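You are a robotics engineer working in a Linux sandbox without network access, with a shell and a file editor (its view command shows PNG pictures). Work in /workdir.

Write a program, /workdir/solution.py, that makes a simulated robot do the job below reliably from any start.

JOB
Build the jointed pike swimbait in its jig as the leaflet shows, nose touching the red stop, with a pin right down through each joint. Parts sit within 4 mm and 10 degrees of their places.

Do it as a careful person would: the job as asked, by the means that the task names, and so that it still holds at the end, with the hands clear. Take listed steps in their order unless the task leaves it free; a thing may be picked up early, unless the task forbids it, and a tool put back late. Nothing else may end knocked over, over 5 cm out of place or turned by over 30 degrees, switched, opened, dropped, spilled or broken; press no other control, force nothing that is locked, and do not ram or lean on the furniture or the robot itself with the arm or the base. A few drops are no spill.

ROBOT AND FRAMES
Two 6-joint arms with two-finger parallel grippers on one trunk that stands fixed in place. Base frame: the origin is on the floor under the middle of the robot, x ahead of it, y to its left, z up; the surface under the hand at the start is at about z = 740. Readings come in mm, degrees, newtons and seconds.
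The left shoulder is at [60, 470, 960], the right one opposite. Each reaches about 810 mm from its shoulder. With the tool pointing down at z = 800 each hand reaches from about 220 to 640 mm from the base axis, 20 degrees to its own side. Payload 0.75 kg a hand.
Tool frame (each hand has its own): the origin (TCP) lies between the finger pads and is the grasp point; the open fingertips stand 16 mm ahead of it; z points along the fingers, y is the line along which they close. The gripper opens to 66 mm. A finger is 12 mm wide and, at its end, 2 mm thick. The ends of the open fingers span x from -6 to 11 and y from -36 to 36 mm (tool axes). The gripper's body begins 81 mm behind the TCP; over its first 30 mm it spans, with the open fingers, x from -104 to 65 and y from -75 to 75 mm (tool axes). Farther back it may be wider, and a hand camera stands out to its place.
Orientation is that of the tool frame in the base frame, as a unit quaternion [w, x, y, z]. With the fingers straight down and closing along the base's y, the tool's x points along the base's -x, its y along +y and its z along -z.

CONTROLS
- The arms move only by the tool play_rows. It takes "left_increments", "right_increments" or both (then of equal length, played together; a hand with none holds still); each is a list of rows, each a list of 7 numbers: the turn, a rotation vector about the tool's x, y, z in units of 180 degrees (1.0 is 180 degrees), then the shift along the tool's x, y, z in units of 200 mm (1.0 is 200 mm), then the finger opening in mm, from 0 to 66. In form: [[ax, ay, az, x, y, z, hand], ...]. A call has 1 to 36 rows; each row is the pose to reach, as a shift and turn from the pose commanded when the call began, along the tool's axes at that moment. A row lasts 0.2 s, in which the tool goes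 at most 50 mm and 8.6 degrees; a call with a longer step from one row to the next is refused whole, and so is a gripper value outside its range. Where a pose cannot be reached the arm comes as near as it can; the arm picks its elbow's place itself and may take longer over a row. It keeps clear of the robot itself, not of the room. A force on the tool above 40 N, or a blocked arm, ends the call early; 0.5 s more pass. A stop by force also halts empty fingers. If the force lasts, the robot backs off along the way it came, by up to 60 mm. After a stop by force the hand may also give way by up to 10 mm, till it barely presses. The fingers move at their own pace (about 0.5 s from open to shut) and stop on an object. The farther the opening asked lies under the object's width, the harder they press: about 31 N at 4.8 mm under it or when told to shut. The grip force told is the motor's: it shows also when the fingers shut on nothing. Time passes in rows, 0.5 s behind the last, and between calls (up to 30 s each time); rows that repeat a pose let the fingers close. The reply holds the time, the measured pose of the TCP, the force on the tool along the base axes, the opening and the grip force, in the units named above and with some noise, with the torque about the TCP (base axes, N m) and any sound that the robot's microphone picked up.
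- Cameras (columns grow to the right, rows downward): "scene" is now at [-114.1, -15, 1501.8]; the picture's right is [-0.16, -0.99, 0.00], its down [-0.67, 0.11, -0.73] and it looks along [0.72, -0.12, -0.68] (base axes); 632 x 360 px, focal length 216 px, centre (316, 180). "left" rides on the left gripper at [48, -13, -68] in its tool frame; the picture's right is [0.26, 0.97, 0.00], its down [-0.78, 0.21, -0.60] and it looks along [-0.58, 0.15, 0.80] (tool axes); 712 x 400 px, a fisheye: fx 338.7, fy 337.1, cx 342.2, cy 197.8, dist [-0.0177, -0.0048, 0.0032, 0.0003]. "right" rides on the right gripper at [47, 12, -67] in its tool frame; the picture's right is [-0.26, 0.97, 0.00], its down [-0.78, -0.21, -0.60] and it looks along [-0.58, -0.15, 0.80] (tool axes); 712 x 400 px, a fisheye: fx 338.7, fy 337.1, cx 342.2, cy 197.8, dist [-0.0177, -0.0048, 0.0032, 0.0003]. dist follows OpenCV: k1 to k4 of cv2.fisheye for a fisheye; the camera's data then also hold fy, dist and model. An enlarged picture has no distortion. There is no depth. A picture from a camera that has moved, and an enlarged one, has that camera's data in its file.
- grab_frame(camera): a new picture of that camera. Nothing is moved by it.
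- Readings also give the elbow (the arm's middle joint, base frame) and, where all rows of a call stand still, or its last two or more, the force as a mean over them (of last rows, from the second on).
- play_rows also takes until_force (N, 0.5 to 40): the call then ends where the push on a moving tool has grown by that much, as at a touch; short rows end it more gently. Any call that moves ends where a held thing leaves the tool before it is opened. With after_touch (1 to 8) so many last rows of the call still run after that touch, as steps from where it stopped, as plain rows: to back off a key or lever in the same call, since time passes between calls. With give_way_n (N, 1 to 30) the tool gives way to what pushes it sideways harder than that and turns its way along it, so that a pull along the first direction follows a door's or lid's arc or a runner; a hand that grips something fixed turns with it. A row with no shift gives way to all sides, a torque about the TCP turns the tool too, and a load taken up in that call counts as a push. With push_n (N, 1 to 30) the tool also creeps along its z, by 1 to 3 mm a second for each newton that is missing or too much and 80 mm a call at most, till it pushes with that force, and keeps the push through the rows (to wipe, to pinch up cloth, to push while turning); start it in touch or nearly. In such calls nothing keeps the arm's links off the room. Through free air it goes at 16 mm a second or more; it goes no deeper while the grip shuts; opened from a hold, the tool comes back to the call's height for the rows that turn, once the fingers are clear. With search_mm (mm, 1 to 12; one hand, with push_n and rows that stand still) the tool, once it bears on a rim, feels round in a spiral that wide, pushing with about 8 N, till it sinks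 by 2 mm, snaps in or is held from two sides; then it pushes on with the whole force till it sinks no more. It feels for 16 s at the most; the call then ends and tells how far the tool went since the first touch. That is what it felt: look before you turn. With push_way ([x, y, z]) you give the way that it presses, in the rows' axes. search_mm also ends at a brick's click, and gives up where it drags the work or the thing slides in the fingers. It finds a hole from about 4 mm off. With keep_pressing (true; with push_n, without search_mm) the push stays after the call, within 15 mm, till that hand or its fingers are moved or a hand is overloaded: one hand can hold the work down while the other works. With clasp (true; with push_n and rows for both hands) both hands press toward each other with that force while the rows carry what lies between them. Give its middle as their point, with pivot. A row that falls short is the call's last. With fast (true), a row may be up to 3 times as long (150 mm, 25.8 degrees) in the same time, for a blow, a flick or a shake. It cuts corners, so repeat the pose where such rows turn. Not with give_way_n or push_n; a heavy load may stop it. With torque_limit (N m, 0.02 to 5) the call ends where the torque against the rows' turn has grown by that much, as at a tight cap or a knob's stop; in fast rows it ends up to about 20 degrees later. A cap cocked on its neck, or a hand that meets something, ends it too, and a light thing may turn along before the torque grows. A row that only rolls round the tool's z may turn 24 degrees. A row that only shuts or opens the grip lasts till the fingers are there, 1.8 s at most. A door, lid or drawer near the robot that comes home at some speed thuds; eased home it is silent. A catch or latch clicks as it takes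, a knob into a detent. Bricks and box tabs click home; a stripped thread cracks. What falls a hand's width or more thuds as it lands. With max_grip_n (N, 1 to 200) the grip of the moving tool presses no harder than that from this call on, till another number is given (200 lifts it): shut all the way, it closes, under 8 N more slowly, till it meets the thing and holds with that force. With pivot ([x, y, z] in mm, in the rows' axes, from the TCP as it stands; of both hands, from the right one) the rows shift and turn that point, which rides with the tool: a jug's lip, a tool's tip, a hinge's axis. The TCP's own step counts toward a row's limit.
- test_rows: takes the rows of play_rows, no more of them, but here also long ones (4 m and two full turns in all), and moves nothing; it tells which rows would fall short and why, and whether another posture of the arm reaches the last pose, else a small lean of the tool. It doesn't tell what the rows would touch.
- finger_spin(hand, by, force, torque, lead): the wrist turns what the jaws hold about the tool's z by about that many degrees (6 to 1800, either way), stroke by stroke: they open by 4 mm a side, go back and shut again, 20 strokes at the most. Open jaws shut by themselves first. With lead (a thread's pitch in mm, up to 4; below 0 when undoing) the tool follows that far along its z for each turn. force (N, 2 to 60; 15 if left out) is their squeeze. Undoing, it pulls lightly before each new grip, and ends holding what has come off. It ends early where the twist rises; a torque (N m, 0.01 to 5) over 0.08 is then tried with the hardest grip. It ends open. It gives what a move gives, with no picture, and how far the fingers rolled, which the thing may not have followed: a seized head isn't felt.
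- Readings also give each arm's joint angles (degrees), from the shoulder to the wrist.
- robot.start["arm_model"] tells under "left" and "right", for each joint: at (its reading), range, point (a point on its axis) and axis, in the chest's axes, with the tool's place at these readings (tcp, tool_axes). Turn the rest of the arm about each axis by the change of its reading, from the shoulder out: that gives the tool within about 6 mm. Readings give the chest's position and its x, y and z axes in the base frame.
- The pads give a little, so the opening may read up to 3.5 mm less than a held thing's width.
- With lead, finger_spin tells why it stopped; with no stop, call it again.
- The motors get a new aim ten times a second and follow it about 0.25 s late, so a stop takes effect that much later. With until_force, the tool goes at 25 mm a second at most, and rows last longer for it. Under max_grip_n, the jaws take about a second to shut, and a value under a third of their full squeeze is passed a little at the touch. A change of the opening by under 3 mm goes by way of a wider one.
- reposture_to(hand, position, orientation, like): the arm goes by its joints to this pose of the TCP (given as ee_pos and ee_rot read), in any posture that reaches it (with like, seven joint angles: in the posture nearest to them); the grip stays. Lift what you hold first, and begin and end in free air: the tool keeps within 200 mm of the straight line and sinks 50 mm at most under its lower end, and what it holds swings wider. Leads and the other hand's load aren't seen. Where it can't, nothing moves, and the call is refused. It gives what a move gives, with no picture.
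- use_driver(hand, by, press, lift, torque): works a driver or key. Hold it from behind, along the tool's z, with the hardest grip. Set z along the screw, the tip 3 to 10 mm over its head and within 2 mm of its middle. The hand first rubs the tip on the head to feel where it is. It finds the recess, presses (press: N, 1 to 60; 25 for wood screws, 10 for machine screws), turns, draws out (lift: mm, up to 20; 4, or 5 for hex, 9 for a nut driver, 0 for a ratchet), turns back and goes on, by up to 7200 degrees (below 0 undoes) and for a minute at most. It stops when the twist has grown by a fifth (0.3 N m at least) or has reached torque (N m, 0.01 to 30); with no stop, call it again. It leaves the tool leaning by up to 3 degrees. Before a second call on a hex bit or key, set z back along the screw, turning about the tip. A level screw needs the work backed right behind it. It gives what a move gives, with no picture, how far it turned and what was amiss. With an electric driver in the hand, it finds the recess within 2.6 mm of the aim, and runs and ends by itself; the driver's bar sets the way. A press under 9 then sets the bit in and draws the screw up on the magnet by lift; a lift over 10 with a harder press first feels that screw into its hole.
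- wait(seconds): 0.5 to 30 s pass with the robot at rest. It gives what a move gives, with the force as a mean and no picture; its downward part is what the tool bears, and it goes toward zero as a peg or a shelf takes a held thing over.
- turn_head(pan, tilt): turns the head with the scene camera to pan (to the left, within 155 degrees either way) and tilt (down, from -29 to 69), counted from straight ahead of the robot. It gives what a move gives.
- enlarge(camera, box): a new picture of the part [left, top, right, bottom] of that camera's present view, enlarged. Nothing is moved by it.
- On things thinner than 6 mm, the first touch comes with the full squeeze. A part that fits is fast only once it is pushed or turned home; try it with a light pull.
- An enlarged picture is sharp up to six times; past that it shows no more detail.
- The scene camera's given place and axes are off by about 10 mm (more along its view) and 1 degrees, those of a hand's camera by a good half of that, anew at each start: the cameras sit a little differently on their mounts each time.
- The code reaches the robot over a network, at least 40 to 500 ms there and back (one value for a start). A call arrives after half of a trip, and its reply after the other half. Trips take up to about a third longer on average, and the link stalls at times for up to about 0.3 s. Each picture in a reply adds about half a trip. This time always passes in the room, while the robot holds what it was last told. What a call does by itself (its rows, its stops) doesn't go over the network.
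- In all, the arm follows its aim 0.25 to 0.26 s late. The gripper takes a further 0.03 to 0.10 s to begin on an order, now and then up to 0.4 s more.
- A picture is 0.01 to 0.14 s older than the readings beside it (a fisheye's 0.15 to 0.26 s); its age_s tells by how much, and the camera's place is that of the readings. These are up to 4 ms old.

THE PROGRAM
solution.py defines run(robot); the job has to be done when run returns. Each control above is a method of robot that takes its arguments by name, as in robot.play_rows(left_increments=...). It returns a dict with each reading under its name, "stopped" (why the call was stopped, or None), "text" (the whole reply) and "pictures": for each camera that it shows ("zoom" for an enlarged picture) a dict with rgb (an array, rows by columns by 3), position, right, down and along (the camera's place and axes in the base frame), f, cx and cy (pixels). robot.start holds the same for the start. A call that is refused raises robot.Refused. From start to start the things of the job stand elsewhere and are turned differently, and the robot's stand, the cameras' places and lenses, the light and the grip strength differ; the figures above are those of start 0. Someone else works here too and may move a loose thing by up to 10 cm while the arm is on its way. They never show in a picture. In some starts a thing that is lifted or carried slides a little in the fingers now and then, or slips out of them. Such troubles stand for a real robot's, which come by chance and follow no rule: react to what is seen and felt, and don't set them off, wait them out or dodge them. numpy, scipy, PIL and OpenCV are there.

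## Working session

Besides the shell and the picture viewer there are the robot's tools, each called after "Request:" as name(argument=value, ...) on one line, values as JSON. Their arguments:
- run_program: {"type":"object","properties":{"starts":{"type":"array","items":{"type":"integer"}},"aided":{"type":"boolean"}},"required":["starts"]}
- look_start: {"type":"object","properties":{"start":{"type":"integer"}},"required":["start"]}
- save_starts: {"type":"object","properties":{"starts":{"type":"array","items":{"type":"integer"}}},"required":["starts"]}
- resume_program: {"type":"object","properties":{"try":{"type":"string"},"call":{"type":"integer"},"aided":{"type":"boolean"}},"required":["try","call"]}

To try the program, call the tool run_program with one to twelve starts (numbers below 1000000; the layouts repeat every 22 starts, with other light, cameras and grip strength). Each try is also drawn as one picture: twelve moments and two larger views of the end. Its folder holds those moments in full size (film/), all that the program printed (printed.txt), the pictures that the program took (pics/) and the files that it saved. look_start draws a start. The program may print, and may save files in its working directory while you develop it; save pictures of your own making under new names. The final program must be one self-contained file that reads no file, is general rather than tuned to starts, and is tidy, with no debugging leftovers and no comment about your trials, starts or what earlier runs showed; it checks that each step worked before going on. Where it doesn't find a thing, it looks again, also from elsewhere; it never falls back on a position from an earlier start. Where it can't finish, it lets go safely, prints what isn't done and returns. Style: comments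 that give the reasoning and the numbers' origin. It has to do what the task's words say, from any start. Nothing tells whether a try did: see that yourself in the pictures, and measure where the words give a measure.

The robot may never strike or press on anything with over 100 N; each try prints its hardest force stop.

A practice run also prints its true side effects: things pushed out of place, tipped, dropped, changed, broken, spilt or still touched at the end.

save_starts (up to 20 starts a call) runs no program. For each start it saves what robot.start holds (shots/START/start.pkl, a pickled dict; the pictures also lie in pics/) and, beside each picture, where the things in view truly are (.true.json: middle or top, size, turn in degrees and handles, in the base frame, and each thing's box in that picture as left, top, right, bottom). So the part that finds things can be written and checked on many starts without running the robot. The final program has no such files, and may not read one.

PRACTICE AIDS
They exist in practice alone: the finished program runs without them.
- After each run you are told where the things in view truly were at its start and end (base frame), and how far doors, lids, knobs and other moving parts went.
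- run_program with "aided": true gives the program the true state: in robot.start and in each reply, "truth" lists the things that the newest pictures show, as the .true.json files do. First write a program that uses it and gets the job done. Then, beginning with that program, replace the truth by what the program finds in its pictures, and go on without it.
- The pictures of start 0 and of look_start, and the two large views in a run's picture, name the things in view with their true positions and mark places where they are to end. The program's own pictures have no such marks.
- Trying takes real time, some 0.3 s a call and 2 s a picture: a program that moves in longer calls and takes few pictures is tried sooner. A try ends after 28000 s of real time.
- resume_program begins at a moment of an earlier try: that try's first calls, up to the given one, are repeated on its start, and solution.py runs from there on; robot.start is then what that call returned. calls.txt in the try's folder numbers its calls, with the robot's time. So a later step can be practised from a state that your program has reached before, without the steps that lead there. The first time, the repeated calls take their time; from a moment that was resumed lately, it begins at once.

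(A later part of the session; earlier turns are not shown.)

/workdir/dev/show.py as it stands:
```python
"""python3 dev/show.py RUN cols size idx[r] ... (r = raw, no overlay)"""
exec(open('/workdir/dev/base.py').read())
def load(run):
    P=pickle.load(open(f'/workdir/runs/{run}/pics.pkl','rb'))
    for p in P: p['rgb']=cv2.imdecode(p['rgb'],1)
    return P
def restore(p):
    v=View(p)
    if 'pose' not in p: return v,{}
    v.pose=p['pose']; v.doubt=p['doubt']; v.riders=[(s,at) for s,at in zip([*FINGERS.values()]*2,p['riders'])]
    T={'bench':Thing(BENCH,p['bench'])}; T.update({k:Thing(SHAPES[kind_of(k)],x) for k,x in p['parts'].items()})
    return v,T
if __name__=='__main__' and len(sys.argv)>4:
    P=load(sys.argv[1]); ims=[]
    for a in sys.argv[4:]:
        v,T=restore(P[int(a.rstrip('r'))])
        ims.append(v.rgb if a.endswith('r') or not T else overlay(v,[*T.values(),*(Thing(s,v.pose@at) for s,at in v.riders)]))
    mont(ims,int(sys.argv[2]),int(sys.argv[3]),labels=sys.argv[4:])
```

```bash
cd /workdir && sed -n 271,520p src/h_hands.py
```

```text
        jig = carry(self.room.bench.pose, [[60 if arm.side == 'left' else 240, y, 0] for y in (-20, 20)])
        arm.opening, sight, mounted = OPEN, None, False
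        for looks in range(1, 6):
            self.travel(arm, next(tool for tool in self.room.viewpoints(arm, jig + 50 * Z, sight)))
            mounted = mounted or arm.find_mount(arm.look())
            sight = self.look(arm).pose[:3, 2]
            if mounted and looks >= 2 and arm.is_placed():
                return
        raise Trouble(f"the {arm.side} hand's camera can't make out the jig")

    def track(self, views, part, reach):
        """Fits a part that should be within reach mm of its believed pose; tells how well it shows."""
        believed, things = beliefs(part), self.room.things
        part.pose = slide(views[0], [part], reach, things)[0] @ part.pose
        fit(views, [part], believed, 3, things)
        return match(views, [part], things)

    def measure_grip(self, arm, views):
        """The pads fix the held part across them; along them it may have shifted and swung."""
        part, things, pads, axes = arm.held, self.room.things, carry(arm.tool, PADS), axes_of(arm.tool)
        believed, fits = part.pose, []

        def settle_from(start):
            part.pose = start
            fit(views, [part], {part: (start, slack([1.5, 0.8, 1.5], [3, 6, 3], axes, part.centre - pads))}, 2.5, things)
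            fits.append((np.mean([match([view], [part], things) for view in views]), part.pose))

        settle_from(believed)
        if fits[0][0] < 0.72:
            # Most often nothing has changed, so another pose has to match clearly better.
            fits[0], part.pose = (fits[0][0] + 0.04, fits[0][1]), believed
            for start in search_plane(views, part, things, pads, axes)[:3]:
                settle_from(start)
        score, part.pose = max(fits, key=lambda found: found[0])
        if score < 0.4:
            arm.follow()
            raise Trouble(f"the part in the {arm.side} hand can't be made out")
        arm.regard(arm.tool)
        return score

    def holds_as_planned(self, arm, views):
        """Measures the grip. False if the part has swung so far that its way has to be planned anew."""
        planned = arm.grip
        self.measure_grip(arm, views)
        return angle_between(planned, arm.grip) < 10

    # ----- taking and leaving

    def holder_of(self, name):
        return next((arm for arm in self.arms if arm.held and arm.held is self.room.parts.get(name)), None)

    def name_of(self, part):
        return next(name for name, known in self.room.parts.items() if known is part)

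    def check_hold(self, arm):
        if arm.held and arm.width < 0.4 * arm.grasp.width:
            name = self.name_of(arm.held)
            arm.held = None
            del self.room.parts[name]
            raise Trouble(f'the {name} has slipped out of the {arm.side} hand')

    def aim(self, name, arm, grasp, tool):
        """Looks at a part that is about to be taken, and moves the tool's planned pose along with it.
        Gives None if the part has to be planned for anew."""
        part, reach = self.room.parts[name], 12 if name in SEGMENTS else 5
        before, giver = part.pose, self.holder_of(name)
        view = self.look(arm) if name in SEGMENTS else self.look(arm, part.centre, 100)
        if not view.shows(carry(part.pose, grasp.point), 30):
            return tool  # to a camera under the hand, the part shows only from nearer by
        if giver:
            self.measure_grip(giver, [view, self.look(giver, part.centre, 100)])
        else:
            loose = slack([reach / 4, reach / 4, reach / 12], [1, 1, reach / 4])
            part.doubt = part.doubt + (slack(0.7, 1) if self.is_holstered(name) else loose)
            if self.track([view], part, reach) < 0.35:
                part.pose = before
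                if name not in self.built:
                    del self.room.parts[name]
                    return None
        moved = carry(part.pose, grasp.point) - carry(before, grasp.point)
        # A pin or fin that stands upright shows end on, which tells little of its angle.
        keeps_angle = name in HOLDERS and (name in self.built or self.is_holstered(name))
        goal = shifted(tool, moved) if keeps_angle else part.pose @ inverse(before) @ tool
        return goal if norm(moved) < 8 and angle_between(goal, tool) < 12 else None

    def is_holstered(self, name):
        """Whether a part stands in one of the holders."""
        part = self.room.parts[name]
        places = [place for holder, place in HOLDERS.items() if kind_of(holder) == kind_of(name)]
        return any(norm(carry(self.room.bench.pose, place) - place_of(part.pose)) < 8 for place in places) and part.pose[2, 2] > 0.9

    def take(self, name, arm, grasp, tool, way=Z, force=200):
        """Comes in to a grasp from some way off, looking twice, and grips. False if the part had moved."""
        part = self.room.parts[name]
        arm.opening = OPEN
        self.travel(arm, shifted(tool, 55 * way))
        tool = self.aim(name, arm, grasp, tool)
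        if tool is not None:
            arm.opening = wide_enough(grasp.width)
            arm.settle(shifted(tool, 28 * way), within=2.5, height=6)
            tool = self.aim(name, arm, grasp, tool)
        if tool is None:
            return False
        for _ in range(3):
            arm.settle(shifted(tool, 8 * way), within=1.6, height=3.5)
            # Stepping down by the readings doesn't overshoot, and it stops on the part's holder.
            arm.sink(tool, step=4) if way is Z else arm.settle(tool, within=1.2, height=1.2)
            if norm(arm.miss(tool, PADS)) < 2.5:
                break
        if norm(arm.miss(tool, PADS)) > 6:
            raise Trouble(f"the {arm.side} hand doesn't get at the {name}")
        if name in HOLDERS and abs(part.pose[2, 2]) < 0.7 and way is Z:
            arm.sink(shifted(tool, -5 * Z), force=3.5, step=2)  # a thin thing is only caught with the tips on the ground
        arm.set_fingers(0, force)
        if not max(grasp.width - 4, 0.4 * grasp.width) < arm.width < grasp.width + 3:
            width = arm.width
            self.let_go(arm, grasp.width, way)
            raise Trouble(f'the fingers shut to {width:.1f} mm instead of on the {name}')
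        # The pads have centred the part and turned it square to them.
        grip, closing = inverse(arm.tool) @ part.pose, grasp.pose[:3, 1]
        if kind_of(name) == 'pin':
            grip, closing = (grip @ SPINS)[angle_between(grasp.pose @ grip @ SPINS, np.eye(4)).argmin()], np.sign(closing[1]) * Y
        swing = np.cross(axes_of(grip) @ closing, Y)
        point = carry(grip, grasp.point)
        grip = shifted(turned_about(grip, spin(swing), point), -point * Y)
        arm.held, arm.grasp, arm.setbacks = part, grasp._replace(pose=inverse(grip)), 0
        arm.follow()
        return True

    def let_go(self, arm, width, way=Z):
        """Opens the fingers a little, where they are, and draws them clear."""
        arm.relax()
        arm.held = None
        arm.set_fingers(wide_enough(width))
        arm.glide(shifted(arm.tool, 55 * way), step=12)

    def lower(self, arm, place):
        """Lets the held part down on its place; True if it got there. The grip eases, so that it can lie flat."""
        point, goal = carry(arm.grip, arm.held.pivot), place @ arm.grasp.pose
        for _ in range(3):
            arm.settle(shifted(goal, 12 * Z), point, 1.5, 4)
            arm.sink(shifted(goal, -2.5 * Z), point, step=5)
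            if arm.miss(goal, point)[2] > -4:
                arm.set_fingers(0, LIGHT_GRIP)
                return True
        return False

    def station_of(self, name):
        """How a part can be taken where it is."""
        part = self.room.parts[name]
        if kind_of(name) == 'pin' and abs(part.pose[2, 2]) < 0.7:
            shaft = part.pose[:3, 2]
            level = unit(np.cross(Z, shaft))
            return Station(pose(place_of(part.pose), np.array([np.cross(level, shaft), level, shaft]).T))
        if kind_of(name) == 'pin':
            return Station(part.pose @ SPINS)
        if name in SEGMENTS or not self.is_holstered(name):
            return Station(part.pose, askew=ASKEW)
        if name == 'tail fin':
            return Station(part.pose, lever=3)
        # The dorsal fin's holder is at the edge of the reach. Its slot lets it lean by about 10 degrees,
        # and by more as it rises.
        leans = np.arange(-16, 17, 2)
        return Station(part.pose @ turned_about(np.eye(4), turn(X, leans), -10.6 * Z), (leans / 6) ** 2)

    def detours(self, name, effort):
        """The stations at which a part may stop on its way; the more effort, the more of them."""
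        kind, part = kind_of(name), self.room.parts[name]
        if kind in SEGMENTS:
            return relays(self.room, part, [*STANDING, *FLANKS][:2 * effort]) if effort else []
        if kind == 'pin':
            return relays(self.room, part, STANDING[1:]) if effort == 2 else []
        return meetings(self.room) if effort == 2 or kind == 'tail fin' else []

    def plan(self, name, goal, arm=None):
        """The next move of a part toward its goal: the pick-up or, for a hand that holds it, the next stop."""
        part, grasps, start = self.room.parts[name], GRASPS[kind_of(name)], self.station_of(name)
        for effort in range(3):
            if effort == 2:
                spares = spare_grasps(kind_of(name))
                costs = np.min([start.rate(self.room, hand, part, spares)[0] for hand in self.arms], 0)
                grasps = grasps + [grasp for grasp, cost in zip(spares, costs) if not grasp.fee or cost < min(costs) + 6]
            ways = Ways(self.room, part, grasps + ([arm.grasp] if arm else []), goal, self.detours(name, effort))
            cost, *move = ways.next_stop(arm) if arm else ways.pick_up(start)
            if cost < (np.inf if effort else 25):  # a relay alone costs 20
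                return move
        raise Trouble(f'no hand can bring the {name} to its place')

    def pick_up(self, name, goal):
        if name not in self.room.parts:
            self.find(name)
        try:
            arm, grasp, tool = self.plan(name, goal)
        except Trouble:
            del self.room.parts[name]  # its pose may have been misjudged
            raise
        self.make_room(arm, [tool, shifted(tool, 60 * Z)])
        holstered = self.is_holstered(name)
        if self.take(name, arm, grasp, tool):
            if holstered and not arm.draw_out(arm.held.pose[:3, 2], 18 if kind_of(name) == 'pin' else 11):
                self.let_go(arm, grasp.width)
                del self.room.parts[name]
                raise Trouble(f'the {name} sticks in its holder')
            arm.glide(shifted(arm.tool, (42 if holstered else 60) * Z), step=10)
            self.check_hold(arm)

    def hand_over(self, name, giver, grasp):
        taker, part = self.room.other_than(giver), giver.held
        tool = part.pose @ grasp.pose
        if self.take(name, taker, grasp, tool, -tool[:3, 2]):
            self.let_go(giver, giver.grasp.width, -giver.tool[:3, 2])

    def put_down(self, arm):
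        """Lays the held part on the table before the board, however it is held, to be looked for anew."""
        spot = max(([350, y, TABLE_Z + 30] for y in arm.outward * np.arange(60, 420, 40)),
                   key=lambda spot: self.room.gaps(np.array([spot]), 20, [arm.held]))
        tool = pose(np.array(spot) + 70 * Z, DOWN)
        self.travel(arm, tool)
        for _ in range(2):
            arm.sink(shifted(tool, -90 * Z), step=5)
        del self.room.parts[self.name_of(arm.held)]
        self.let_go(arm, arm.width)

    def fetch(self, name, goal):
        """Brings a part over a station, by way of relays and the other hand if need be. Gives the hand."""
        for _ in range(12):
            arm = self.holder_of(name)
            if arm is None:
                self.pick_up(name, goal)
                continue
            station, tool, grasp = self.plan(name, goal, arm)
            self.make_room(arm, [tool, shifted(tool, station.rise * Z)])
            self.travel(arm, shifted(tool, station.rise * Z))
            view = self.look(arm)
            # A hand's own camera sees small parts end on; they are measured later, with both cameras.
            if name in SEGMENTS and not self.holds_as_planned(arm, [view]):
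                continue
            if station is goal:
                return arm
            if station.rise == 0:
                self.hand_over(name, arm, grasp)
            else:
                part = arm.held
                self.lower(arm, station.poses[0])
                self.let_go(arm, arm.grasp.width)
                part.pose, part.doubt = station.poses[0], slack([3, 3, 1], 4)
        raise Trouble(f'the {name} keeps getting away')
```

```bash
cd /workdir && cat dev/dbg.py && cat dev/lg.sh dev/sm.sh && grep -n -i "mount" runs/035_start112/log.txt | head
```

```text
# ===== development trailer =====
import pickle, traceback, base64, zlib, os, time as _time, io as _io
np.set_printoptions(precision=1, suppress=True, linewidth=200)
class DBG: calls=0; job=None; n=0; pics=[]; out=None; resume=None; stop=None; verbose=False; truth={}
def note(*a):
    print('%4d %6.1f'%(DBG.calls,DBG.job.link.readings['time']),*a,file=DBG.out,flush=True)
def _b(P):
    if DBG.job.room is None: return place_of(P)
    P=inverse(DBG.job.room.bench.pose)@P; return '%s r%s'%(place_of(P),np.degrees(rotation_vector(P)))
def _name(t):
    return next((k for k,v in DBG.job.room.parts.items() if v is t),'?')
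_call=Link.call
def call(self,control,**k):
    r=_call(self,control,**k); DBG.calls+=1
    for t in r.get('truth') or []:
        if 'yaw' in t: DBG.truth[t['name']+(str(int((t['centre'][1]+2000)//22)) if 'pin' in t['name'] else '')]=t
    if r.get('stopped') or 'sound' in r.get('text','') or 'heard' in r.get('text',''): note('REPLY',control,r.get('stopped'),[l for l in r['text'].splitlines() if not l.startswith(('left_','right_','chest','head','time'))])
    return r
Link.call=call
_picture=Link.picture
def picture(self,camera,box=None):
    p=_picture(self,camera,box); DBG.pics.append(dict(p,rgb=cv2.imencode('.png',np.asarray(p['rgb'],np.uint8))[1],cam=camera,call=DBG.calls,truth=self.readings.get('truth'))); return p
Link.picture=picture
_vinit=View.__init__
def vinit(self,p): _vinit(self,p); self.index=len(DBG.pics)-1
View.__init__=vinit
def keep(view,tag):
    room=DBG.job.room
    if view.index>=0: DBG.pics[view.index].update(pose=view.pose,tag=tag,bench=room.bench.pose,parts={k:t.pose for k,t in room.parts.items()},riders=[at for _,at in view.riders],doubt=view.doubt)
def wrap(cls,name,before=None,after=None):
    f=getattr(cls,name)
    def g(self,*a,**k):
        m=before(self,*a,**k) if before else None
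        r=f(self,*a,**k)
        if after: after(self,r,m,*a,**k)
        return r
    setattr(cls,name,g)
def _F(a): return 'F%s w%.1f g%.0f'%(np.array(a.link.readings[a.side+'_wrist_force']),a.width,a.link.readings[a.side+'_grasp_force'])
def _held(a): return (' held '+_b(a.held.pose)) if a.held else ''
def _miss(a,goal,point=(2.5,0,11)): return (carry(a.tool,point)-carry(goal,point))@axes_of(DBG.job.room.bench.pose)
wrap(Arm,'settle',lambda s,*a,**k:DBG.calls,lambda s,r,m,goal,point=(2.5,0,11),*a,**k:note('settle',s.side[0],r,DBG.calls-m,'miss',_miss(s,goal,point),_F(s)))
wrap(Arm,'land',lambda s,*a,**k:DBG.calls,lambda s,r,m,goal,point,*a,**k:note('land',s.side[0],r,DBG.calls-m,'miss',_miss(s,goal,point),_F(s)))
wrap(Arm,'glide',None,lambda s,r,m,goal,*a,**k:note('   glide',s.side[0],'miss',_miss(s,goal),_F(s),_held(s)))
wrap(Arm,'sink',lambda s,*a,**k:DBG.calls,lambda s,r,m,goal,point=PADS,*a,**k:note('sink',s.side[0],r,DBG.calls-m,'miss',_miss(s,goal,point),_F(s)))
wrap(Arm,'set_fingers',None,lambda s,r,m,*a,**k:note('fingers',s.side[0],_F(s)))
wrap(Arm,'find_mount',None,lambda s,r,m,*a,**k:note('mount',s.side[0],r,place_of(s.mount)))
wrap(Hands,'travel',None,lambda s,r,m,a,goal:note('travel',a.side[0],_b(goal),'miss',_miss(a,goal),'q',a.joints(a.reading).round(),_F(a)))
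wrap(Hands,'align',lambda s,v,*a,**k:v.pose,lambda s,r,m,v,reach,*a,**k:(note('   align pic',v.index,'reach %.0f score %.2f'%(reach,r),'moved',twist_between(m,v.pose,[0,0,120])*[1,1,1,57,57,57]),keep(v,'align')))
wrap(Hands,'track',lambda s,v,p,*a,**k:p.pose,lambda s,r,m,vs,p,*a,**k:(note('track',_name(p),'pics',[v.index for v in vs],'%.2f'%r,_b(p.pose),'moved',twist_between(m,p.pose,p.pivot)*[1,1,1,57,57,57]),[keep(v,'track') for v in vs]))
wrap(Hands,'survey',None,lambda s,r,m,*a,**k:note('survey',*['%s %s;'%(n,_b(s.room.parts[n].pose)) for n in SEGMENTS if n in s.room.parts]))
wrap(Hands,'identify',None,lambda s,r,m,vs,spot,names:(note('identify',[v.index for v in vs],_b(pose(spot))[:22],'%.2f'%r[0],r[1],'centre',carry(inverse(s.room.bench.pose),r[2].centre),'yaw %.0f tilt %.0f'%(np.degrees(np.arctan2(*(inverse(s.room.bench.pose)@r[2].pose)[1::-1,0])),angle_of(r[2].pose[:3,2],Z))),[(keep(v,'identify'),DBG.pics[v.index]['parts'].update({r[1]:r[2].pose})) for v in vs]))
wrap(Hands,'find',lambda s,n:(note('FIND',n),_all(n))[0],lambda s,r,m,n:(note('FOUND',n,carry(inverse(s.room.bench.pose),s.room.parts[n].centre)),_all(n)))
def _all(n):
    T=DBG.truth; j=T.get('swimbait jig')
    if j: note('TRUE',*['%s %s y%.0f t%.0f;'%(k.replace('pike ','')[:9],np.array([j['centre'][1]+129-t['centre'][1],t['centre'][0]-j['centre'][0],t['centre'][2]-769]).round(1),(t['yaw']-j['yaw']+180)%360-180,t['tilt']) for k,t in T.items() if kind_of(n) in k and (('fin' in n)==('fin' in k))])
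wrap(Hands,'take',lambda s,n,arm,g,tool,*a,**k:note('take',n,arm.side,'at',g.point,'tilt %.0f'%angle_of(tool[:3,2],-Z),'camera','up' if tool[2,0]>0 else 'down'),lambda s,r,m,*a,**k:r or note('NOT TAKEN'))
wrap(Hands,'measure_grip',lambda s,a,vs:a.held.pose,lambda s,r,m,a,vs:(note('grip',_name(a.held),'pics',[v.index for v in vs],'%.2f'%r,'moved (tool axes)',(twist_between(m,a.held.pose,a.grasp.point).reshape(2,3)@axes_of(a.tool)).ravel()*[1,1,1,57,57,57]),[keep(v,'grip') for v in vs]))
wrap(Job,'slide',None,lambda s,r,m,n,a,p:note('HOME',n,'misfit %.1f'%(s.misfit(n) if n in SEGMENTS[1:] else 0),*[_b(s.room.parts[k].pose) for k in s.built if k in SEGMENTS]))
_review=Job.review
def review(s,vs,*o):
    _review(s,vs,*o); DBG.views=vs; [keep(v,'review') for v in vs]; S=[s.room.parts[k] for k in s.built if k in SEGMENTS]
    if S and not o: note('review',[v.index for v in vs],'%.2f'%match(vs,S,s.room.things),*['%s'%s.on_bench(k,SHAPES[k].centre) for k in s.built if k in SEGMENTS],'nose %.1f'%s.nose_gap())
Job.review=review
def _sighted(s,r,m,name,arm,*a,**k):
    vs=DBG.views; B=axes_of(s.room.bench.pose)
    note('SIGHT',name,r,[v.index for v in vs],'tip',s.tip_of(name)@B,'axis',np.degrees(arm.held.pose[:3,2]@B)[:2],'host',_b(s.room.parts[s.host_of(name)].pose),['%.2f'%v.match(t,s.room.things)[0] for t in (arm.held,s.room.parts[s.host_of(name)]) for v in vs]); [keep(v,'sight') for v in vs]
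wrap(Job,'proud',None,lambda s,r,m,n,vs:(note('PROUD',n,r if r is None else round(r,1),[v.index for v in vs],'%.2f'%match(vs,[s.room.parts[n]],s.room.things),_b(s.room.parts[n].pose)),[keep(v,'proud') for v in vs]))
wrap(Job,'press',lambda s,n:note('PRESS',n))
wrap(Job,'true_up',lambda s,n,**k:note('TRUE_UP',n,k))
wrap(Job,'inspect',None,lambda s,r,m:_truth())
wrap(Job,'finish',lambda s:checkpoint(s,'finish'))
wrap(Arm,'draw_out',lambda s,*a,**k:DBG.calls,lambda s,r,m,*a,**k:note('draw_out',r,DBG.calls-m,_F(s)))
wrap(Job,'sight',None,_sighted)
wrap(Arm,'play',None,lambda s,r,m,*a,**k:DBG.verbose and note('        play',s.side[0],_F(s)))
DBG.moves=[]
def _played(s,r,m,*a,**k):
    R=s.link.readings; DBG.moves.append(dict(call=DBG.calls,side=s.side,c0=m[0],r0=m[1],c=s.joints(s.command),r=s.joints(s.reading),taken=s.taken,bias=s.bias,tool=s.tool,F=R[s.side+'_wrist_force'],M=R[s.side+'_torque']))
wrap(Arm,'play',lambda s,*a,**k:(s.joints(s.command),s.joints(s.reading)),_played)
wrap(Arm,'nudge',lambda s,sh,p,*a,**k:carry(s.tool,p),lambda s,r,m,sh,p,*a,**k:DBG.verbose and note('      nudge',sh,'got',carry(s.tool,p)-m,_F(s)))
DBG.drop=(); DBG.dropped=set(); DBG.spread=25
_fetch=Hands.fetch
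def fetch(s,name,goal):
    arm=_fetch(s,name,goal)
    if name in DBG.drop and name not in DBG.dropped:
        DBG.dropped.add(name); rng=np.random.default_rng([int(abs(10*s.link.robot.start['left_ee_pos'][0])),int(abs(10*s.link.robot.start['right_ee_pos'][1])),len(s.built)])
        off=rng.uniform(-1,1,3)*[DBG.spread,DBG.spread,0]+[0,0,rng.uniform(5,30)]
        if name in HOLDERS and rng.random()<.5: off[2]=-8
        arm.glide(shifted(arm.tool,off)); note('DROP',name,_b(arm.held.pose))
        arm.set_fingers(arm.width+12); s.link.call('wait',seconds=1); arm.set_fingers(0); s.check_hold(arm)
    return arm
Hands.fetch=fetch
class _P(pickle.Pickler):
    def persistent_id(self,o):
        if isinstance(o,Link): return 'link'
        if o is BENCH: return 'bench'
        if isinstance(o,Shape): return next(('shape '+k for k,v in SHAPES.items() if v is o),None)
        if isinstance(o,type) and o.__name__ in('Job','Arm','Room','Thing','View','Shape','Grasp'): return 'class '+o.__name__
    def reducer_override(self,o):
        if isinstance(o,(Job,Arm,Room,Thing,View,Shape)):
            d=dict(o.__dict__)
            if isinstance(o,View): d.update(rgb=None,pyramid=None,fields={})
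            d.pop('troubles',None)
            return (object.__new__,(type(o),),d)
        return NotImplemented
def checkpoint(job,tag):
    try: f=_io.BytesIO(); _P(f).dump(job); open('state_%d.pkl'%DBG.calls,'wb').write(f.getvalue())
    except Exception as e: tag+=' (not saved: %s)'%e
    note('=== CHECKPOINT',tag)
def _truth():
    T=DBG.truth; j=T.get('swimbait jig')
    if j: note('TRUTH',*['%s %s y%.0f t%.0f;'%(k.replace('pike ','')[:9],np.array([j['centre'][1]+129-t['centre'][1],t['centre'][0]-j['centre'][0],t['centre'][2]-769]).round(1),(t['yaw']-j['yaw']+180)%360-180,t['tilt']) for k,t in T.items() if k.startswith(('pike','hinge','tail','dorsal')) and abs(t['centre'][0]-j['centre'][0])<30])
def _step(s,name):
    checkpoint(s,name+' real %.0f cpu %.0f'%(_time.time()-DBG.t0,_time.process_time())); _truth()
    if DBG.stop==name: raise SystemError('stop')
wrap(Job,'step',_step,None)
_tinit=Trouble.__init__
def tinit(self,*a): _tinit(self,*a); note('TROUBLE',*a)
Trouble.__init__=tinit
def run(robot):
    DBG.out=open('log.txt','w')
    if DBG.resume:
        link=Link(robot)
        class U(pickle.Unpickler):
            def persistent_load(self,k): return link if k=='link' else BENCH if k=='bench' else SHAPES[k[6:]] if k.startswith('shape') else globals()[k[6:]]
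        DBG.calls,blob=DBG.resume; DBG.job=U(_io.BytesIO(zlib.decompress(base64.b64decode(blob)))).load()
    else: DBG.job=Job(robot)
    DBG.job.troubles=(Trouble,robot.Refused)
    for a in DBG.job.arms: a.__dict__.setdefault('landings',0); a.__dict__.setdefault('grasp',None)
    t0=DBG.t0=_time.time()
    try: DBG.job.work()
    except SystemError as e: note('STOP',e); print('STOP',e)
    except Exception: note(traceback.format_exc()); print(traceback.format_exc()[-300:])
    finally:
        checkpoint(DBG.job,'end'); _truth(); note('real %.0f s, %d pictures'%(_time.time()-t0,len(DBG.pics))); pickle.dump(DBG.pics,open('pics.pkl','wb')); pickle.dump(DBG.moves,open('moves.pkl','wb'))
#!/bin/bash
# dev/lg.sh RUN from to [extra grep -v pattern]
awk -v a=$2 -v b=$3 '($1+0>=a && $1+0<=b) || $1+0==0' /workdir/runs/$1/log.txt | grep -v "align pic\|^    \+[a-z~^]\|^  File\|${4:-zzzz}" | cut -c1-${W:-175}
#!/bin/bash
# dev/sm.sh RUN [pattern] : summary
grep "CHECKPOINT\|TROUBLE\|PRESS\|TRUE_UP\|NOT TAKEN\|real .* pictures${2:+\\|$2}" /workdir/runs/$1/log.txt | sed 's/=== CHECKPOINT/==/; s/real [0-9]* cpu.*//; s/  */ /g; s/\[ /[/g' | awk '{$2=""; print}' | cut -c1-${W:-110} | tr '\n' '|'; echo
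7:   9   42.0 mount r True [ 49.    9.1 -71.1]
12:  17   62.2 mount l True [ 45.8  -8.7 -72. ]
```

```bash
cd /workdir && for r in runs/035_start*; do echo $r $(grep -i "mount" $r/log.txt | cut -c1-160 | tr '\n' ' '); done; for r in runs/03[345]_start*; do echo $r $(grep -c "enter" $r/log.txt); done | tr '\n' ';'
```

```text
runs/035_start112 9 42.0 mount r True [ 49. 9.1 -71.1] 17 62.2 mount l True [ 45.8 -8.7 -72. ]
runs/035_start113 9 40.6 mount r True [ 42.4 9.4 -58.6] 15 55.3 mount l True [ 48.5 -13. -68.6]
runs/035_start114 10 39.5 mount r True [ 49.9 13.6 -72.6] 17 56.3 mount l True [ 50. -7.2 -71.3]
runs/035_start115 9 40.1 mount r True [ 42. 13.4 -65.6] 17 62.1 mount l True [ 49.2 -12.5 -74.6]
runs/035_start116 10 39.2 mount r True [ 47.6 16.8 -73.9] 18 58.5 mount l True [ 43.2 -7.3 -70.9]
runs/035_start118 10 40.5 mount r True [ 36.6 12. -59.3] 18 60.2 mount l True [ 46.7 -9.9 -65.3]
runs/035_start119 10 40.9 mount r True [ 44.3 6.9 -65.8] 16 55.9 mount l True [ 42.9 -16.9 -65.5]
runs/035_start120 10 42.5 mount r True [ 42.1 17.8 -61.9] 18 65.5 mount l True [ 39. -3.6 -58.5]
runs/035_start121 10 42.4 mount r True [ 42.6 14.6 -63.9] 18 63.5 mount l True [ 40. -14.5 -66.3]
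runs/035_start122 11 43.9 mount r True [ 47.4 12. -73.8] 19 66.5 mount l True [ 45.9 -10.2 -56.6]
runs/035_start126 10 40.2 mount r True [ 40.9 9.5 -55.5] 16 54.3 mount l True [ 46.8 -8.5 -62. ]
runs/035_start128 9 39.6 mount r True [ 48.9 20.9 -72.3] 15 52.4 mount l True [ 48. -15. -70.3]
runs/033_start88 0;runs/033_start89 0;runs/033_start90 0;runs/033_start91 0;runs/034_start102 0;runs/034_start103 0;runs/034_start104 0;runs/034_start105 0;runs/034_start106 0;runs/034_start107 0;runs/034_start111 0;runs/034_start92 0;runs/034_start94 0;runs/034_start95 0;runs/034_start96 0;runs/034_start98 0;runs/035_start112 0;runs/035_start113 0;runs/035_start114 0;runs/035_start115 0;runs/035_start116 0;runs/035_start118 0;runs/035_start119 0;runs/035_start120 0;runs/035_start121 0;runs/035_start122 0;runs/035_start126 0;runs/035_start128 0;
```

```bash
cd /workdir && dev/sm.sh 035_start112; grep "SIGHT tail fin\|TROUBLE\|CHECKPOINT tail fin" runs/035_start112/log.txt | cut -c1-190 | head -70; cat dev/crop.py
```

```text
21  == head|36  TROUBLE the left arm was stopped (stopped in row 7 (left hand): the held thing left the tool; the commande|36  TROUBLE the head has slipped out of the left hand|39  == head|45  TROUBLE no hand can bring the head to its place|45  == head|83  == chest|119  == pin 1|159  == belly|193  == pin 2|232  == tail|285  == pin 3|327  == tail fin|487  TROUBLE the tail fin doesn't find its hole|488  == tail fin|621  == dorsal fin|667  == finish|675  TRUE_UP belly {'centred': True}|693  == finish|701  TRUE_UP tail fin {'centred': True}|716  == finish|727  == end|727  real 1895 s, 180 pictures|
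  36   93.0 TROUBLE the left arm was stopped (stopped in row 7 (left hand): the held thing left the tool; the commanded pose is now the measured one)
  36   93.0 TROUBLE the head has slipped out of the left hand
  45  111.2 TROUBLE no hand can bring the head to its place
 327  593.1 === CHECKPOINT tail fin real 900 cpu 146
 364  658.6 SIGHT tail fin True [78, 79] tip [-2.3  2.4 21.3] axis [-0.  -0.2] host [157.8  -2.1   0.2] r[-0.3  0.2  0.6] ['0.65', '0.78', '0.76', '0.82']
 373  676.5 SIGHT tail fin True [80, 81] tip [-1.2 -0.3  6.2] axis [ 0.5 -0.4] host [157.8  -1.9   0.2] r[0.3 0.3 0.7] ['0.65', '0.69', '0.77', '0.78']
 379  687.4 SIGHT tail fin True [82, 83] tip [0.6 1.3 4. ] axis [ 0.5 -0.3] host [157.8  -1.9   0.3] r[0.4 0.3 0.7] ['0.65', '0.78', '0.77', '0.77']
 384  697.0 SIGHT tail fin True [84, 85] tip [-0.  -1.4  5.8] axis [ 0.7 -1.8] host [157.7  -2.    0.3] r[0.4 0.4 0.8] ['0.68', '0.67', '0.78', '0.75']
 389  706.6 SIGHT tail fin True [86, 87] tip [-0.4 -1.5  6.7] axis [ 1.2 -6.5] host [157.7  -2.1   0.3] r[0.3 0.4 0.8] ['0.79', '0.68', '0.77', '0.74']
 398  722.7 SIGHT tail fin True [88, 89] tip [ 0.7 -1.1  2.9] axis [ 0.4 -0.5] host [157.7  -2.1   0.3] r[0.2 0.4 0.8] ['0.80', '0.65', '0.77', '0.67']
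 403  732.4 SIGHT tail fin True [90, 91] tip [ 0.1 -1.2  6.1] axis [ 0.8 -1.4] host [157.7  -2.1   0.3] r[0.1 0.4 0.8] ['0.79', '0.65', '0.77', '0.72']
 415  753.0 SIGHT tail fin True [92, 93] tip [0.3 0.5 5.6] axis [0.6 0.5] host [157.7  -2.1   0.3] r[0.1 0.4 0.8] ['0.77', '0.64', '0.77', '0.71']
 420  759.3 SIGHT tail fin True [94, 95] tip [ 0.4 -1.   0.3] axis [1.1 0. ] host [157.4  -1.8   0.5] r[-1.7  0.8  1.1] ['0.80', '0.61', '0.77', '0.66']
 436  789.8 SIGHT tail fin True [96, 97] tip [-0.1  3.2  4.3] axis [0.4 1.9] host [157.6  -2.7   0.2] r[0.  0.4 1.4] ['0.76', '0.67', '0.78', '0.75']
 452  821.9 SIGHT tail fin True [98, 99] tip [ 1.2 -0.6  5.2] axis [1.1 1. ] host [157.6  -2.8   0.1] r[0.1 0.3 1.5] ['0.75', '0.65', '0.79', '0.75']
 461  839.5 SIGHT tail fin True [100, 101] tip [-0.7  0.5  5.3] axis [ 0.8 -0.3] host [157.8  -0.8  -0.2] r[ 1.3  0.1 -0. ] ['0.76', '0.65', '0.72', '0.69']
 467  846.6 SIGHT tail fin True [102, 103] tip [ 0.3  0.8 -0.6] axis [ 0.9 -0.6] host [157.5  -2.4   0.3] r[-3.7  0.5  1.4] ['0.76', '0.67', '0.76', '0.65']
 476  865.8 SIGHT tail fin True [104, 105] tip [-0.2  3.5  4.4] axis [0.6 2.3] host [157.5  -3.2   0. ] r[-0.3  0.3  1.1] ['0.74', '0.67', '0.78', '0.70']
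 480  872.7 SIGHT tail fin True [106, 107] tip [ 0.1 -0.1  5.6] axis [0.6 0.2] host [157.6  -3.4   0.1] r[0.  0.2 1.5] ['0.75', '0.65', '0.79', '0.72']
 487  880.9 SIGHT tail fin True [108, 109] tip [-0.2 -0.2 -0.6] axis [ 1.6 -0.2] host [157.5  -3.1   0.3] r[-4.3  0.4  1.6] ['0.78', '0.64', '0.78', '0.68']
 487  880.9 TROUBLE the tail fin doesn't find its hole
 488  885.7 === CHECKPOINT tail fin real 1337 cpu 202
 495  895.3 SIGHT tail fin True [112, 113] tip [-3.   7.7 19.2] axis [-0.5  4.6] host [157.8  -4.    0.5] r[-1.2  0.3  1.1] ['0.72', '0.63', '0.70', '0.66']
 503  910.2 SIGHT tail fin True [114, 115] tip [ 0.2 -0.4  4.6] axis [0.6 3.1] host [157.9  -4.2   0.7] r[-0.7  0.3  1.6] ['0.75', '0.71', '0.72', '0.62']
 509  917.1 SIGHT tail fin True [116, 117] tip [-0.4  2.6 -0.6] axis [1.2 2.2] host [157.8  -3.4   1. ] r[-3.3  0.9  1.2] ['0.75', '0.72', '0.74', '0.55']
 517  931.6 SIGHT tail fin True [118, 119] tip [0.6 2.7 6.4] axis [2.  2.7] host [158.   -3.6   0.6] r[-0.3  0.7 -0.3] ['0.79', '0.70', '0.65', '0.73']
 527  949.0 SIGHT tail fin True [120, 121] tip [-0.2  0.6  4.9] axis [ 1.3 -0.8] host [158.3  -1.2   0.2] r[ 1.8  0.4 -1.8] ['0.78', '0.68', '0.65', '0.67']
 532  955.0 SIGHT tail fin True [122, 123] tip [-0.1  1.   0.1] axis [ 1.8 -1. ] host [158.3   0.1   0.2] r[-1.   0.6 -2.7] ['0.79', '0.68', '0.67', '0.50']
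 537  962.7 SIGHT tail fin True [124, 125] tip [0.1 2.6 4.8] axis [1.3 0.6] host [158.  -2.  -0.] r[ 0.7  0.2 -2.6] ['0.76', '0.71', '0.71', '0.70']
 541  969.5 SIGHT tail fin True [126, 127] tip [-0.2 -0.7  3.7] axis [ 0.5 -1. ] host [158.2  -0.4  -0.2] r[ 2.1 -0.1 -3.6] ['0.78', '0.68', '0.69', '0.62']
 546  975.0 SIGHT tail fin True [128, 129] tip [-0.2  0.   0.9] axis [ 1.1 -1.4] host [158.4   0.2  -0.2] r[-0.5 -0.  -4.1] ['0.77', '0.67', '0.70', '0.52']
 550  981.4 SIGHT tail fin True [130, 131] tip [1.1 2.9 4.3] axis [-0.3 -0.2] host [158.1  -1.4  -0.3] r[ 1.2 -0.3 -3.4] ['0.78', '0.66', '0.74', '0.64']
 559 1000.2 SIGHT tail fin True [132, 133] tip [ 0.  -0.6  4.6] axis [ 0.2 -1.3] host [158.1  -0.2  -0.5] r[ 2.2 -0.4 -4.1] ['0.78', '0.67', '0.70', '0.62']
 565 1006.9 SIGHT tail fin True [134, 135] tip [0.  1.8 0.6] axis [ 1.1 -1.8] host [157.6  -1.9  -0.3] r[ 0.2 -0.2 -1.9] ['0.77', '0.67', '0.60', '0.49']
 571 1022.0 SIGHT tail fin True [136, 137] tip [-2.9  0.6  4.4] axis [-0.6 -0.4] host [160.8  -0.3  -0.4] r[ 1.6 -0.4 -3.6] ['0.78', '0.68', '0.70', '0.67']
 578 1033.9 SIGHT tail fin True [138, 139] tip [ 0.2 -0.6  4.1] axis [-0.5 -1.3] host [160.8   0.2  -0.6] r[ 1.7 -0.4 -4.1] ['0.78', '0.69', '0.69', '0.62']
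 583 1039.8 SIGHT tail fin True [140, 141] tip [-0.3  0.2  0.7] axis [ 0.2 -1.6] host [160.8   1.3  -0.6] r[-0.3 -0.4 -4.7] ['0.79', '0.62', '0.70', '0.50']
 599 1068.2 SIGHT tail fin True [142, 143] tip [4.3 3.3 2. ] axis [ 0.9 -2.9] host [159.6  -3.1  -0.4] r[-0.  -0.5 -2.2] ['0.74', '0.65', '0.76', '0.72']
 607 1084.7 SIGHT tail fin True [144, 145] tip [0.4 0.2 4.1] axis [-0.8  1.7] host [159.6  -2.4  -0.4] r[ 0.1 -0.5 -2.9] ['0.78', '0.67', '0.76', '0.67']
"""dev/crop.py RUN name size idx... : crops round a part"""
exec(open('/workdir/dev/show.py').read().split("if __name__")[0])
P=load(sys.argv[1]); ims=[]
for a in sys.argv[4:]:
    v,T=restore(P[int(a.rstrip('r'))]); t=T[sys.argv[2]]
    if a.endswith('r'):
        c=v.pixels(t.centre); r=1.6*t.shape.radius/v.pixel_mm(t.centre); ims.append(cv2.warpAffine(v.rgb,np.c_[np.eye(2),r-c]*(356/r),(712,712),flags=cv2.INTER_CUBIC))
    else: ims.append(overlay(v,[t],list(T.values()),True))
mont(ims,min(len(ims),6),int(sys.argv[3]),labels=sys.argv[4:])
```

```bash
cd /workdir && cat dev/show.py && python3 dev/show.py 035_start112 2 712 92 93 106 107
```

```text
"""python3 dev/show.py RUN cols size idx[r] ... (r = raw, no overlay)"""
exec(open('/workdir/dev/base.py').read())
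def load(run):
    P=pickle.load(open(f'/workdir/runs/{run}/pics.pkl','rb'))
    for p in P: p['rgb']=cv2.imdecode(p['rgb'],1)
    return P
def restore(p):
    v=View(p)
    if 'pose' not in p: return v,{}
    v.pose=p['pose']; v.doubt=p['doubt']; v.riders=[(s,at) for s,at in zip([*FINGERS.values()]*2,p['riders'])]
    T={'bench':Thing(BENCH,p['bench'])}; T.update({k:Thing(SHAPES[kind_of(k)],x) for k,x in p['parts'].items()})
    return v,T
if __name__=='__main__' and len(sys.argv)>4:
    P=load(sys.argv[1]); ims=[]
    for a in sys.argv[4:]:
        v,T=restore(P[int(a.rstrip('r'))])
        ims.append(v.rgb if a.endswith('r') or not T else overlay(v,[*T.values(),*(Thing(s,v.pose@at) for s,at in v.riders)]))
    mont(ims,int(sys.argv[2]),int(sys.argv[3]),labels=sys.argv[4:])
```

View /workdir/pics/m.png

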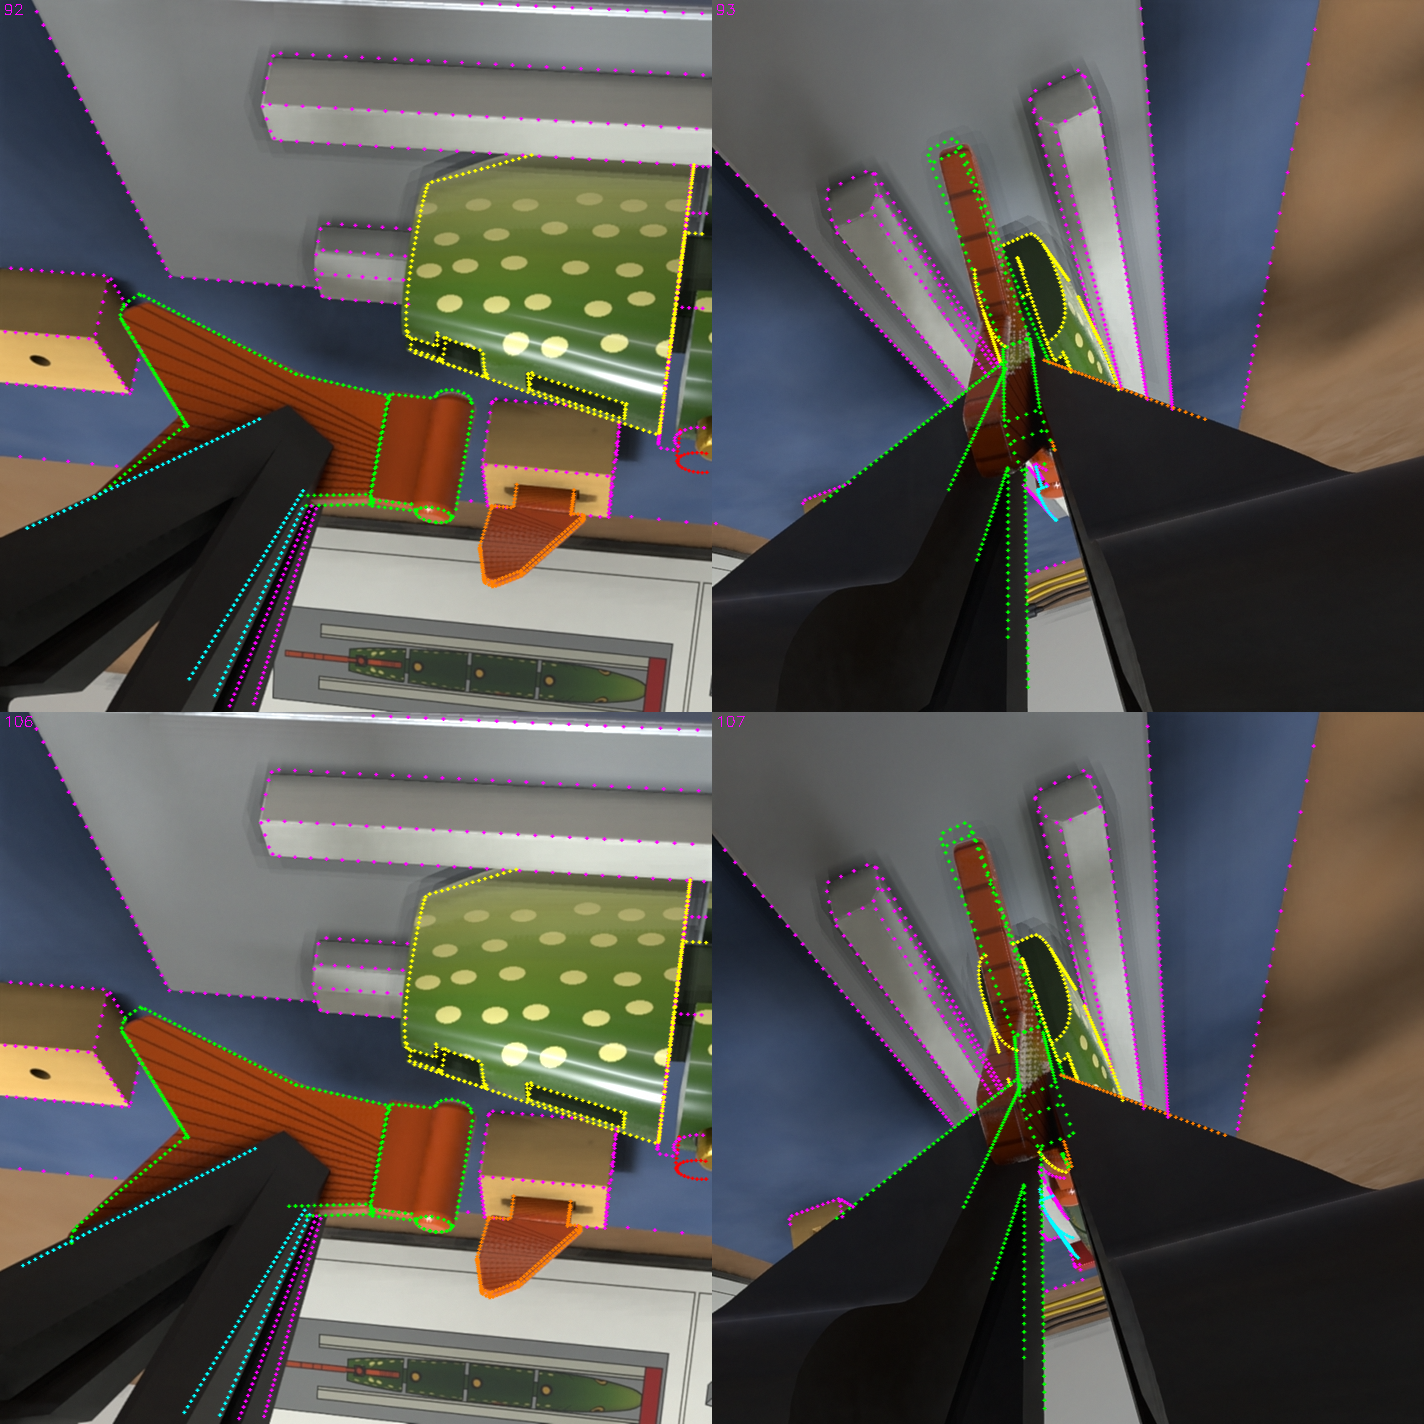

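```bash
cd /workdir && cat dev/mv.py; W=150 dev/lg.sh 035_start112 410 422 "grip\|review"; python3 dev/mv.py 035_start112 410 420; python3 dev/mv.py 035_start112 479 487;  W=170 dev/lg.sh 035_start112 600 621 "grip\|review"
```

```text
import pickle,sys,numpy as np
np.set_printoptions(precision=2,suppress=True,linewidth=220,sign=' ',floatmode='fixed')
for m in pickle.load(open(f'/workdir/runs/{sys.argv[1]}/moves.pkl','rb')):
    if int(sys.argv[2])<=m['call']<=int(sys.argv[3]):
        print(m['call'],m['side'][0],'dc',m['c']-m['c0'],'dr',m['r']-m['r0'],'ah',m['c']-m['r']-m['bias'],np.round(m['F']).astype(int))
 411  749.1 sink r True 2 miss [0.1 1.2 0.1] F[1.1 0.7 1.2] w2.7 g32
 413  753.0 sink r True 1 miss [ 0.  -0.3  0.7] F[-0.4 -0.1  1.6] w2.7 g32
 413  753.0 land r True 10 miss [ 0.  -0.3  0.7] F[-0.4 -0.1  1.6] w2.7 g32
 415  753.0 SIGHT tail fin True [92, 93] tip [0.3 0.5 5.6] axis [0.6 0.5] host [157.7  -2.1   0.3] r[0.1 0.4 0.8] ['0.77', '0.64', '0.77', '0.71']
 418  759.3 sink r False 3 miss [0.2 1.9 7.3] F[-3.1 -3.7  5.3] w2.7 g32
 420  759.3 SIGHT tail fin True [94, 95] tip [ 0.4 -1.   0.3] axis [1.1 0. ] host [157.4  -1.8   0.5] r[-1.7  0.8  1.1] ['0.80', '0.61', '0.77', '0.66
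 422  766.4 sink r True 1 miss [ 0.8 -1.1 -1.4] F[-4.8 -3.5  0.2] w2.7 g32
410 r dc [ 0.05  0.33  0.20  0.19 -0.35 -0.41] dr [-0.01  0.12 -0.02  0.36 -0.47 -0.37] ah [ 0.04  0.97 -0.25  0.05 -0.03 -0.16] [ 0  0  2]
411 r dc [ 0.03  0.05  0.51  0.26 -0.45 -0.42] dr [ 0.00  0.14  0.31  0.21 -0.35 -0.35] ah [ 0.08  0.88 -0.04  0.10 -0.13 -0.23] [ 1  1  1]
412 r dc [-0.07 -0.35 -0.81 -0.43  0.89  0.83] dr [ 0.02 -0.53 -0.27 -0.23  0.76  0.27] ah [-0.01  1.05 -0.58 -0.10 -0.00  0.32] [ 0  0  1]
413 r dc [-0.01  0.36  0.51  0.35 -0.58 -0.74] dr [ 0.01  0.42  0.37  0.30 -0.52 -0.54] ah [-0.04  0.88 -0.34  0.05 -0.16 -0.02] [ 0  0  2]
416 r dc [ 0.02  0.21  0.22  0.20 -0.34 -0.33] dr [-0.04  0.40 -0.02  0.07  0.05 -0.09] ah [ 0.02  0.68 -0.09  0.19 -0.55 -0.26] [-2 -1  2]
417 r dc [ 0.03  0.31  0.02  0.15 -0.27 -0.24] dr [-0.01  0.13  0.02  0.19 -0.35 -0.09] ah [ 0.06  0.87 -0.09  0.15 -0.47 -0.40] [-4 -3  3]
418 r dc [ 0.04  0.21  0.22  0.21 -0.35 -0.32] dr [-0.05  0.15 -0.12  0.18 -0.21 -0.14] ah [ 0.14  0.93  0.24  0.18 -0.61 -0.59] [-3 -4  5]
481 r dc [-0.00  0.23  0.19  0.17 -0.31 -0.31] dr [-0.02  0.20 -0.13  0.18 -0.21 -0.28] ah [-0.02  0.96 -0.26 -0.05 -0.21 -0.01] [ 2  1  1]
482 r dc [-0.01  0.11  0.41  0.22 -0.39 -0.40] dr [ 0.02  0.07  0.35  0.17 -0.34 -0.29] ah [-0.04  1.00 -0.20 -0.00 -0.26 -0.12] [ 1  2  2]
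483 r dc [-0.02  0.19  0.25  0.19 -0.33 -0.36] dr [-0.00  0.18  0.22  0.23 -0.40 -0.37] ah [-0.06  1.01 -0.17 -0.05 -0.18 -0.11] [ 1  0  2]
484 r dc [-0.02  0.19  0.26  0.20 -0.33 -0.36] dr [-0.09  0.09 -0.03  0.27 -0.12 -0.29] ah [ 0.02  1.12  0.12 -0.12 -0.39 -0.18] [ 1  0  4]
485 r dc [ 0.00  0.10  0.42  0.23 -0.40 -0.42] dr [-0.14  0.04  0.19  0.43 -0.53 -0.44] ah [ 0.16  1.18  0.35 -0.32 -0.26 -0.16] [ 0 -1  6]
 603 1080.8 sink r True 1 miss [-0.   0.9  0.9] F[1.2 1.3 1.3] w2.7 g32
 605 1084.7 sink r True 1 miss [ 0.2  0.1 -0.1] F[-1.7 -0.3  1.7] w2.7 g32
 605 1084.7 land r True 6 miss [ 0.2  0.1 -0.1] F[-1.7 -0.3  1.7] w2.7 g32
 607 1084.7 SIGHT tail fin True [144, 145] tip [0.4 0.2 4.1] axis [-0.8  1.7] host [159.6  -2.4  -0.4] r[ 0.1 -0.5 -2.9] ['0.78', '0.67', '0.76', '0.67']
 611 1091.8 sink r True 4 miss [ 0.9 -0.1 -1.1] F[-1.9 -1.3  2. ] w2.7 g32
 617 1098.1 sink r False 6 miss [-1.1  1.2  4. ] F[ 0.9 -1.3  9.6] w2.9 g32
 619 1100.2 fingers r F[2.1 2.2 0.7] w19.8 g0
 620 1101.8    glide r miss [ 1.1 -2.4 -4.6] F[-0.4 -0.4 -2.7] w19.8 g0 
 621 1101.8 PROUD tail fin -0.2 [146] 0.78 [207.   -4.6  22.1] r[1.  3.  1.9]
 621 1101.8 === CHECKPOINT dorsal fin real 1636 cpu 250
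 621 1101.8 TRUTH head [38. -2. 21.] y0 t0; chest seg [94. -2. 22.] y1 t0; belly seg [142.  -3.  22.] y-1 t0; tail segm [186.  -4.  21.] y-1 t1; tail fin [234.  -5.  24.]
 621 1101.8 take dorsal fin right at [ 4.  0. 10.] tilt 47 camera up
```

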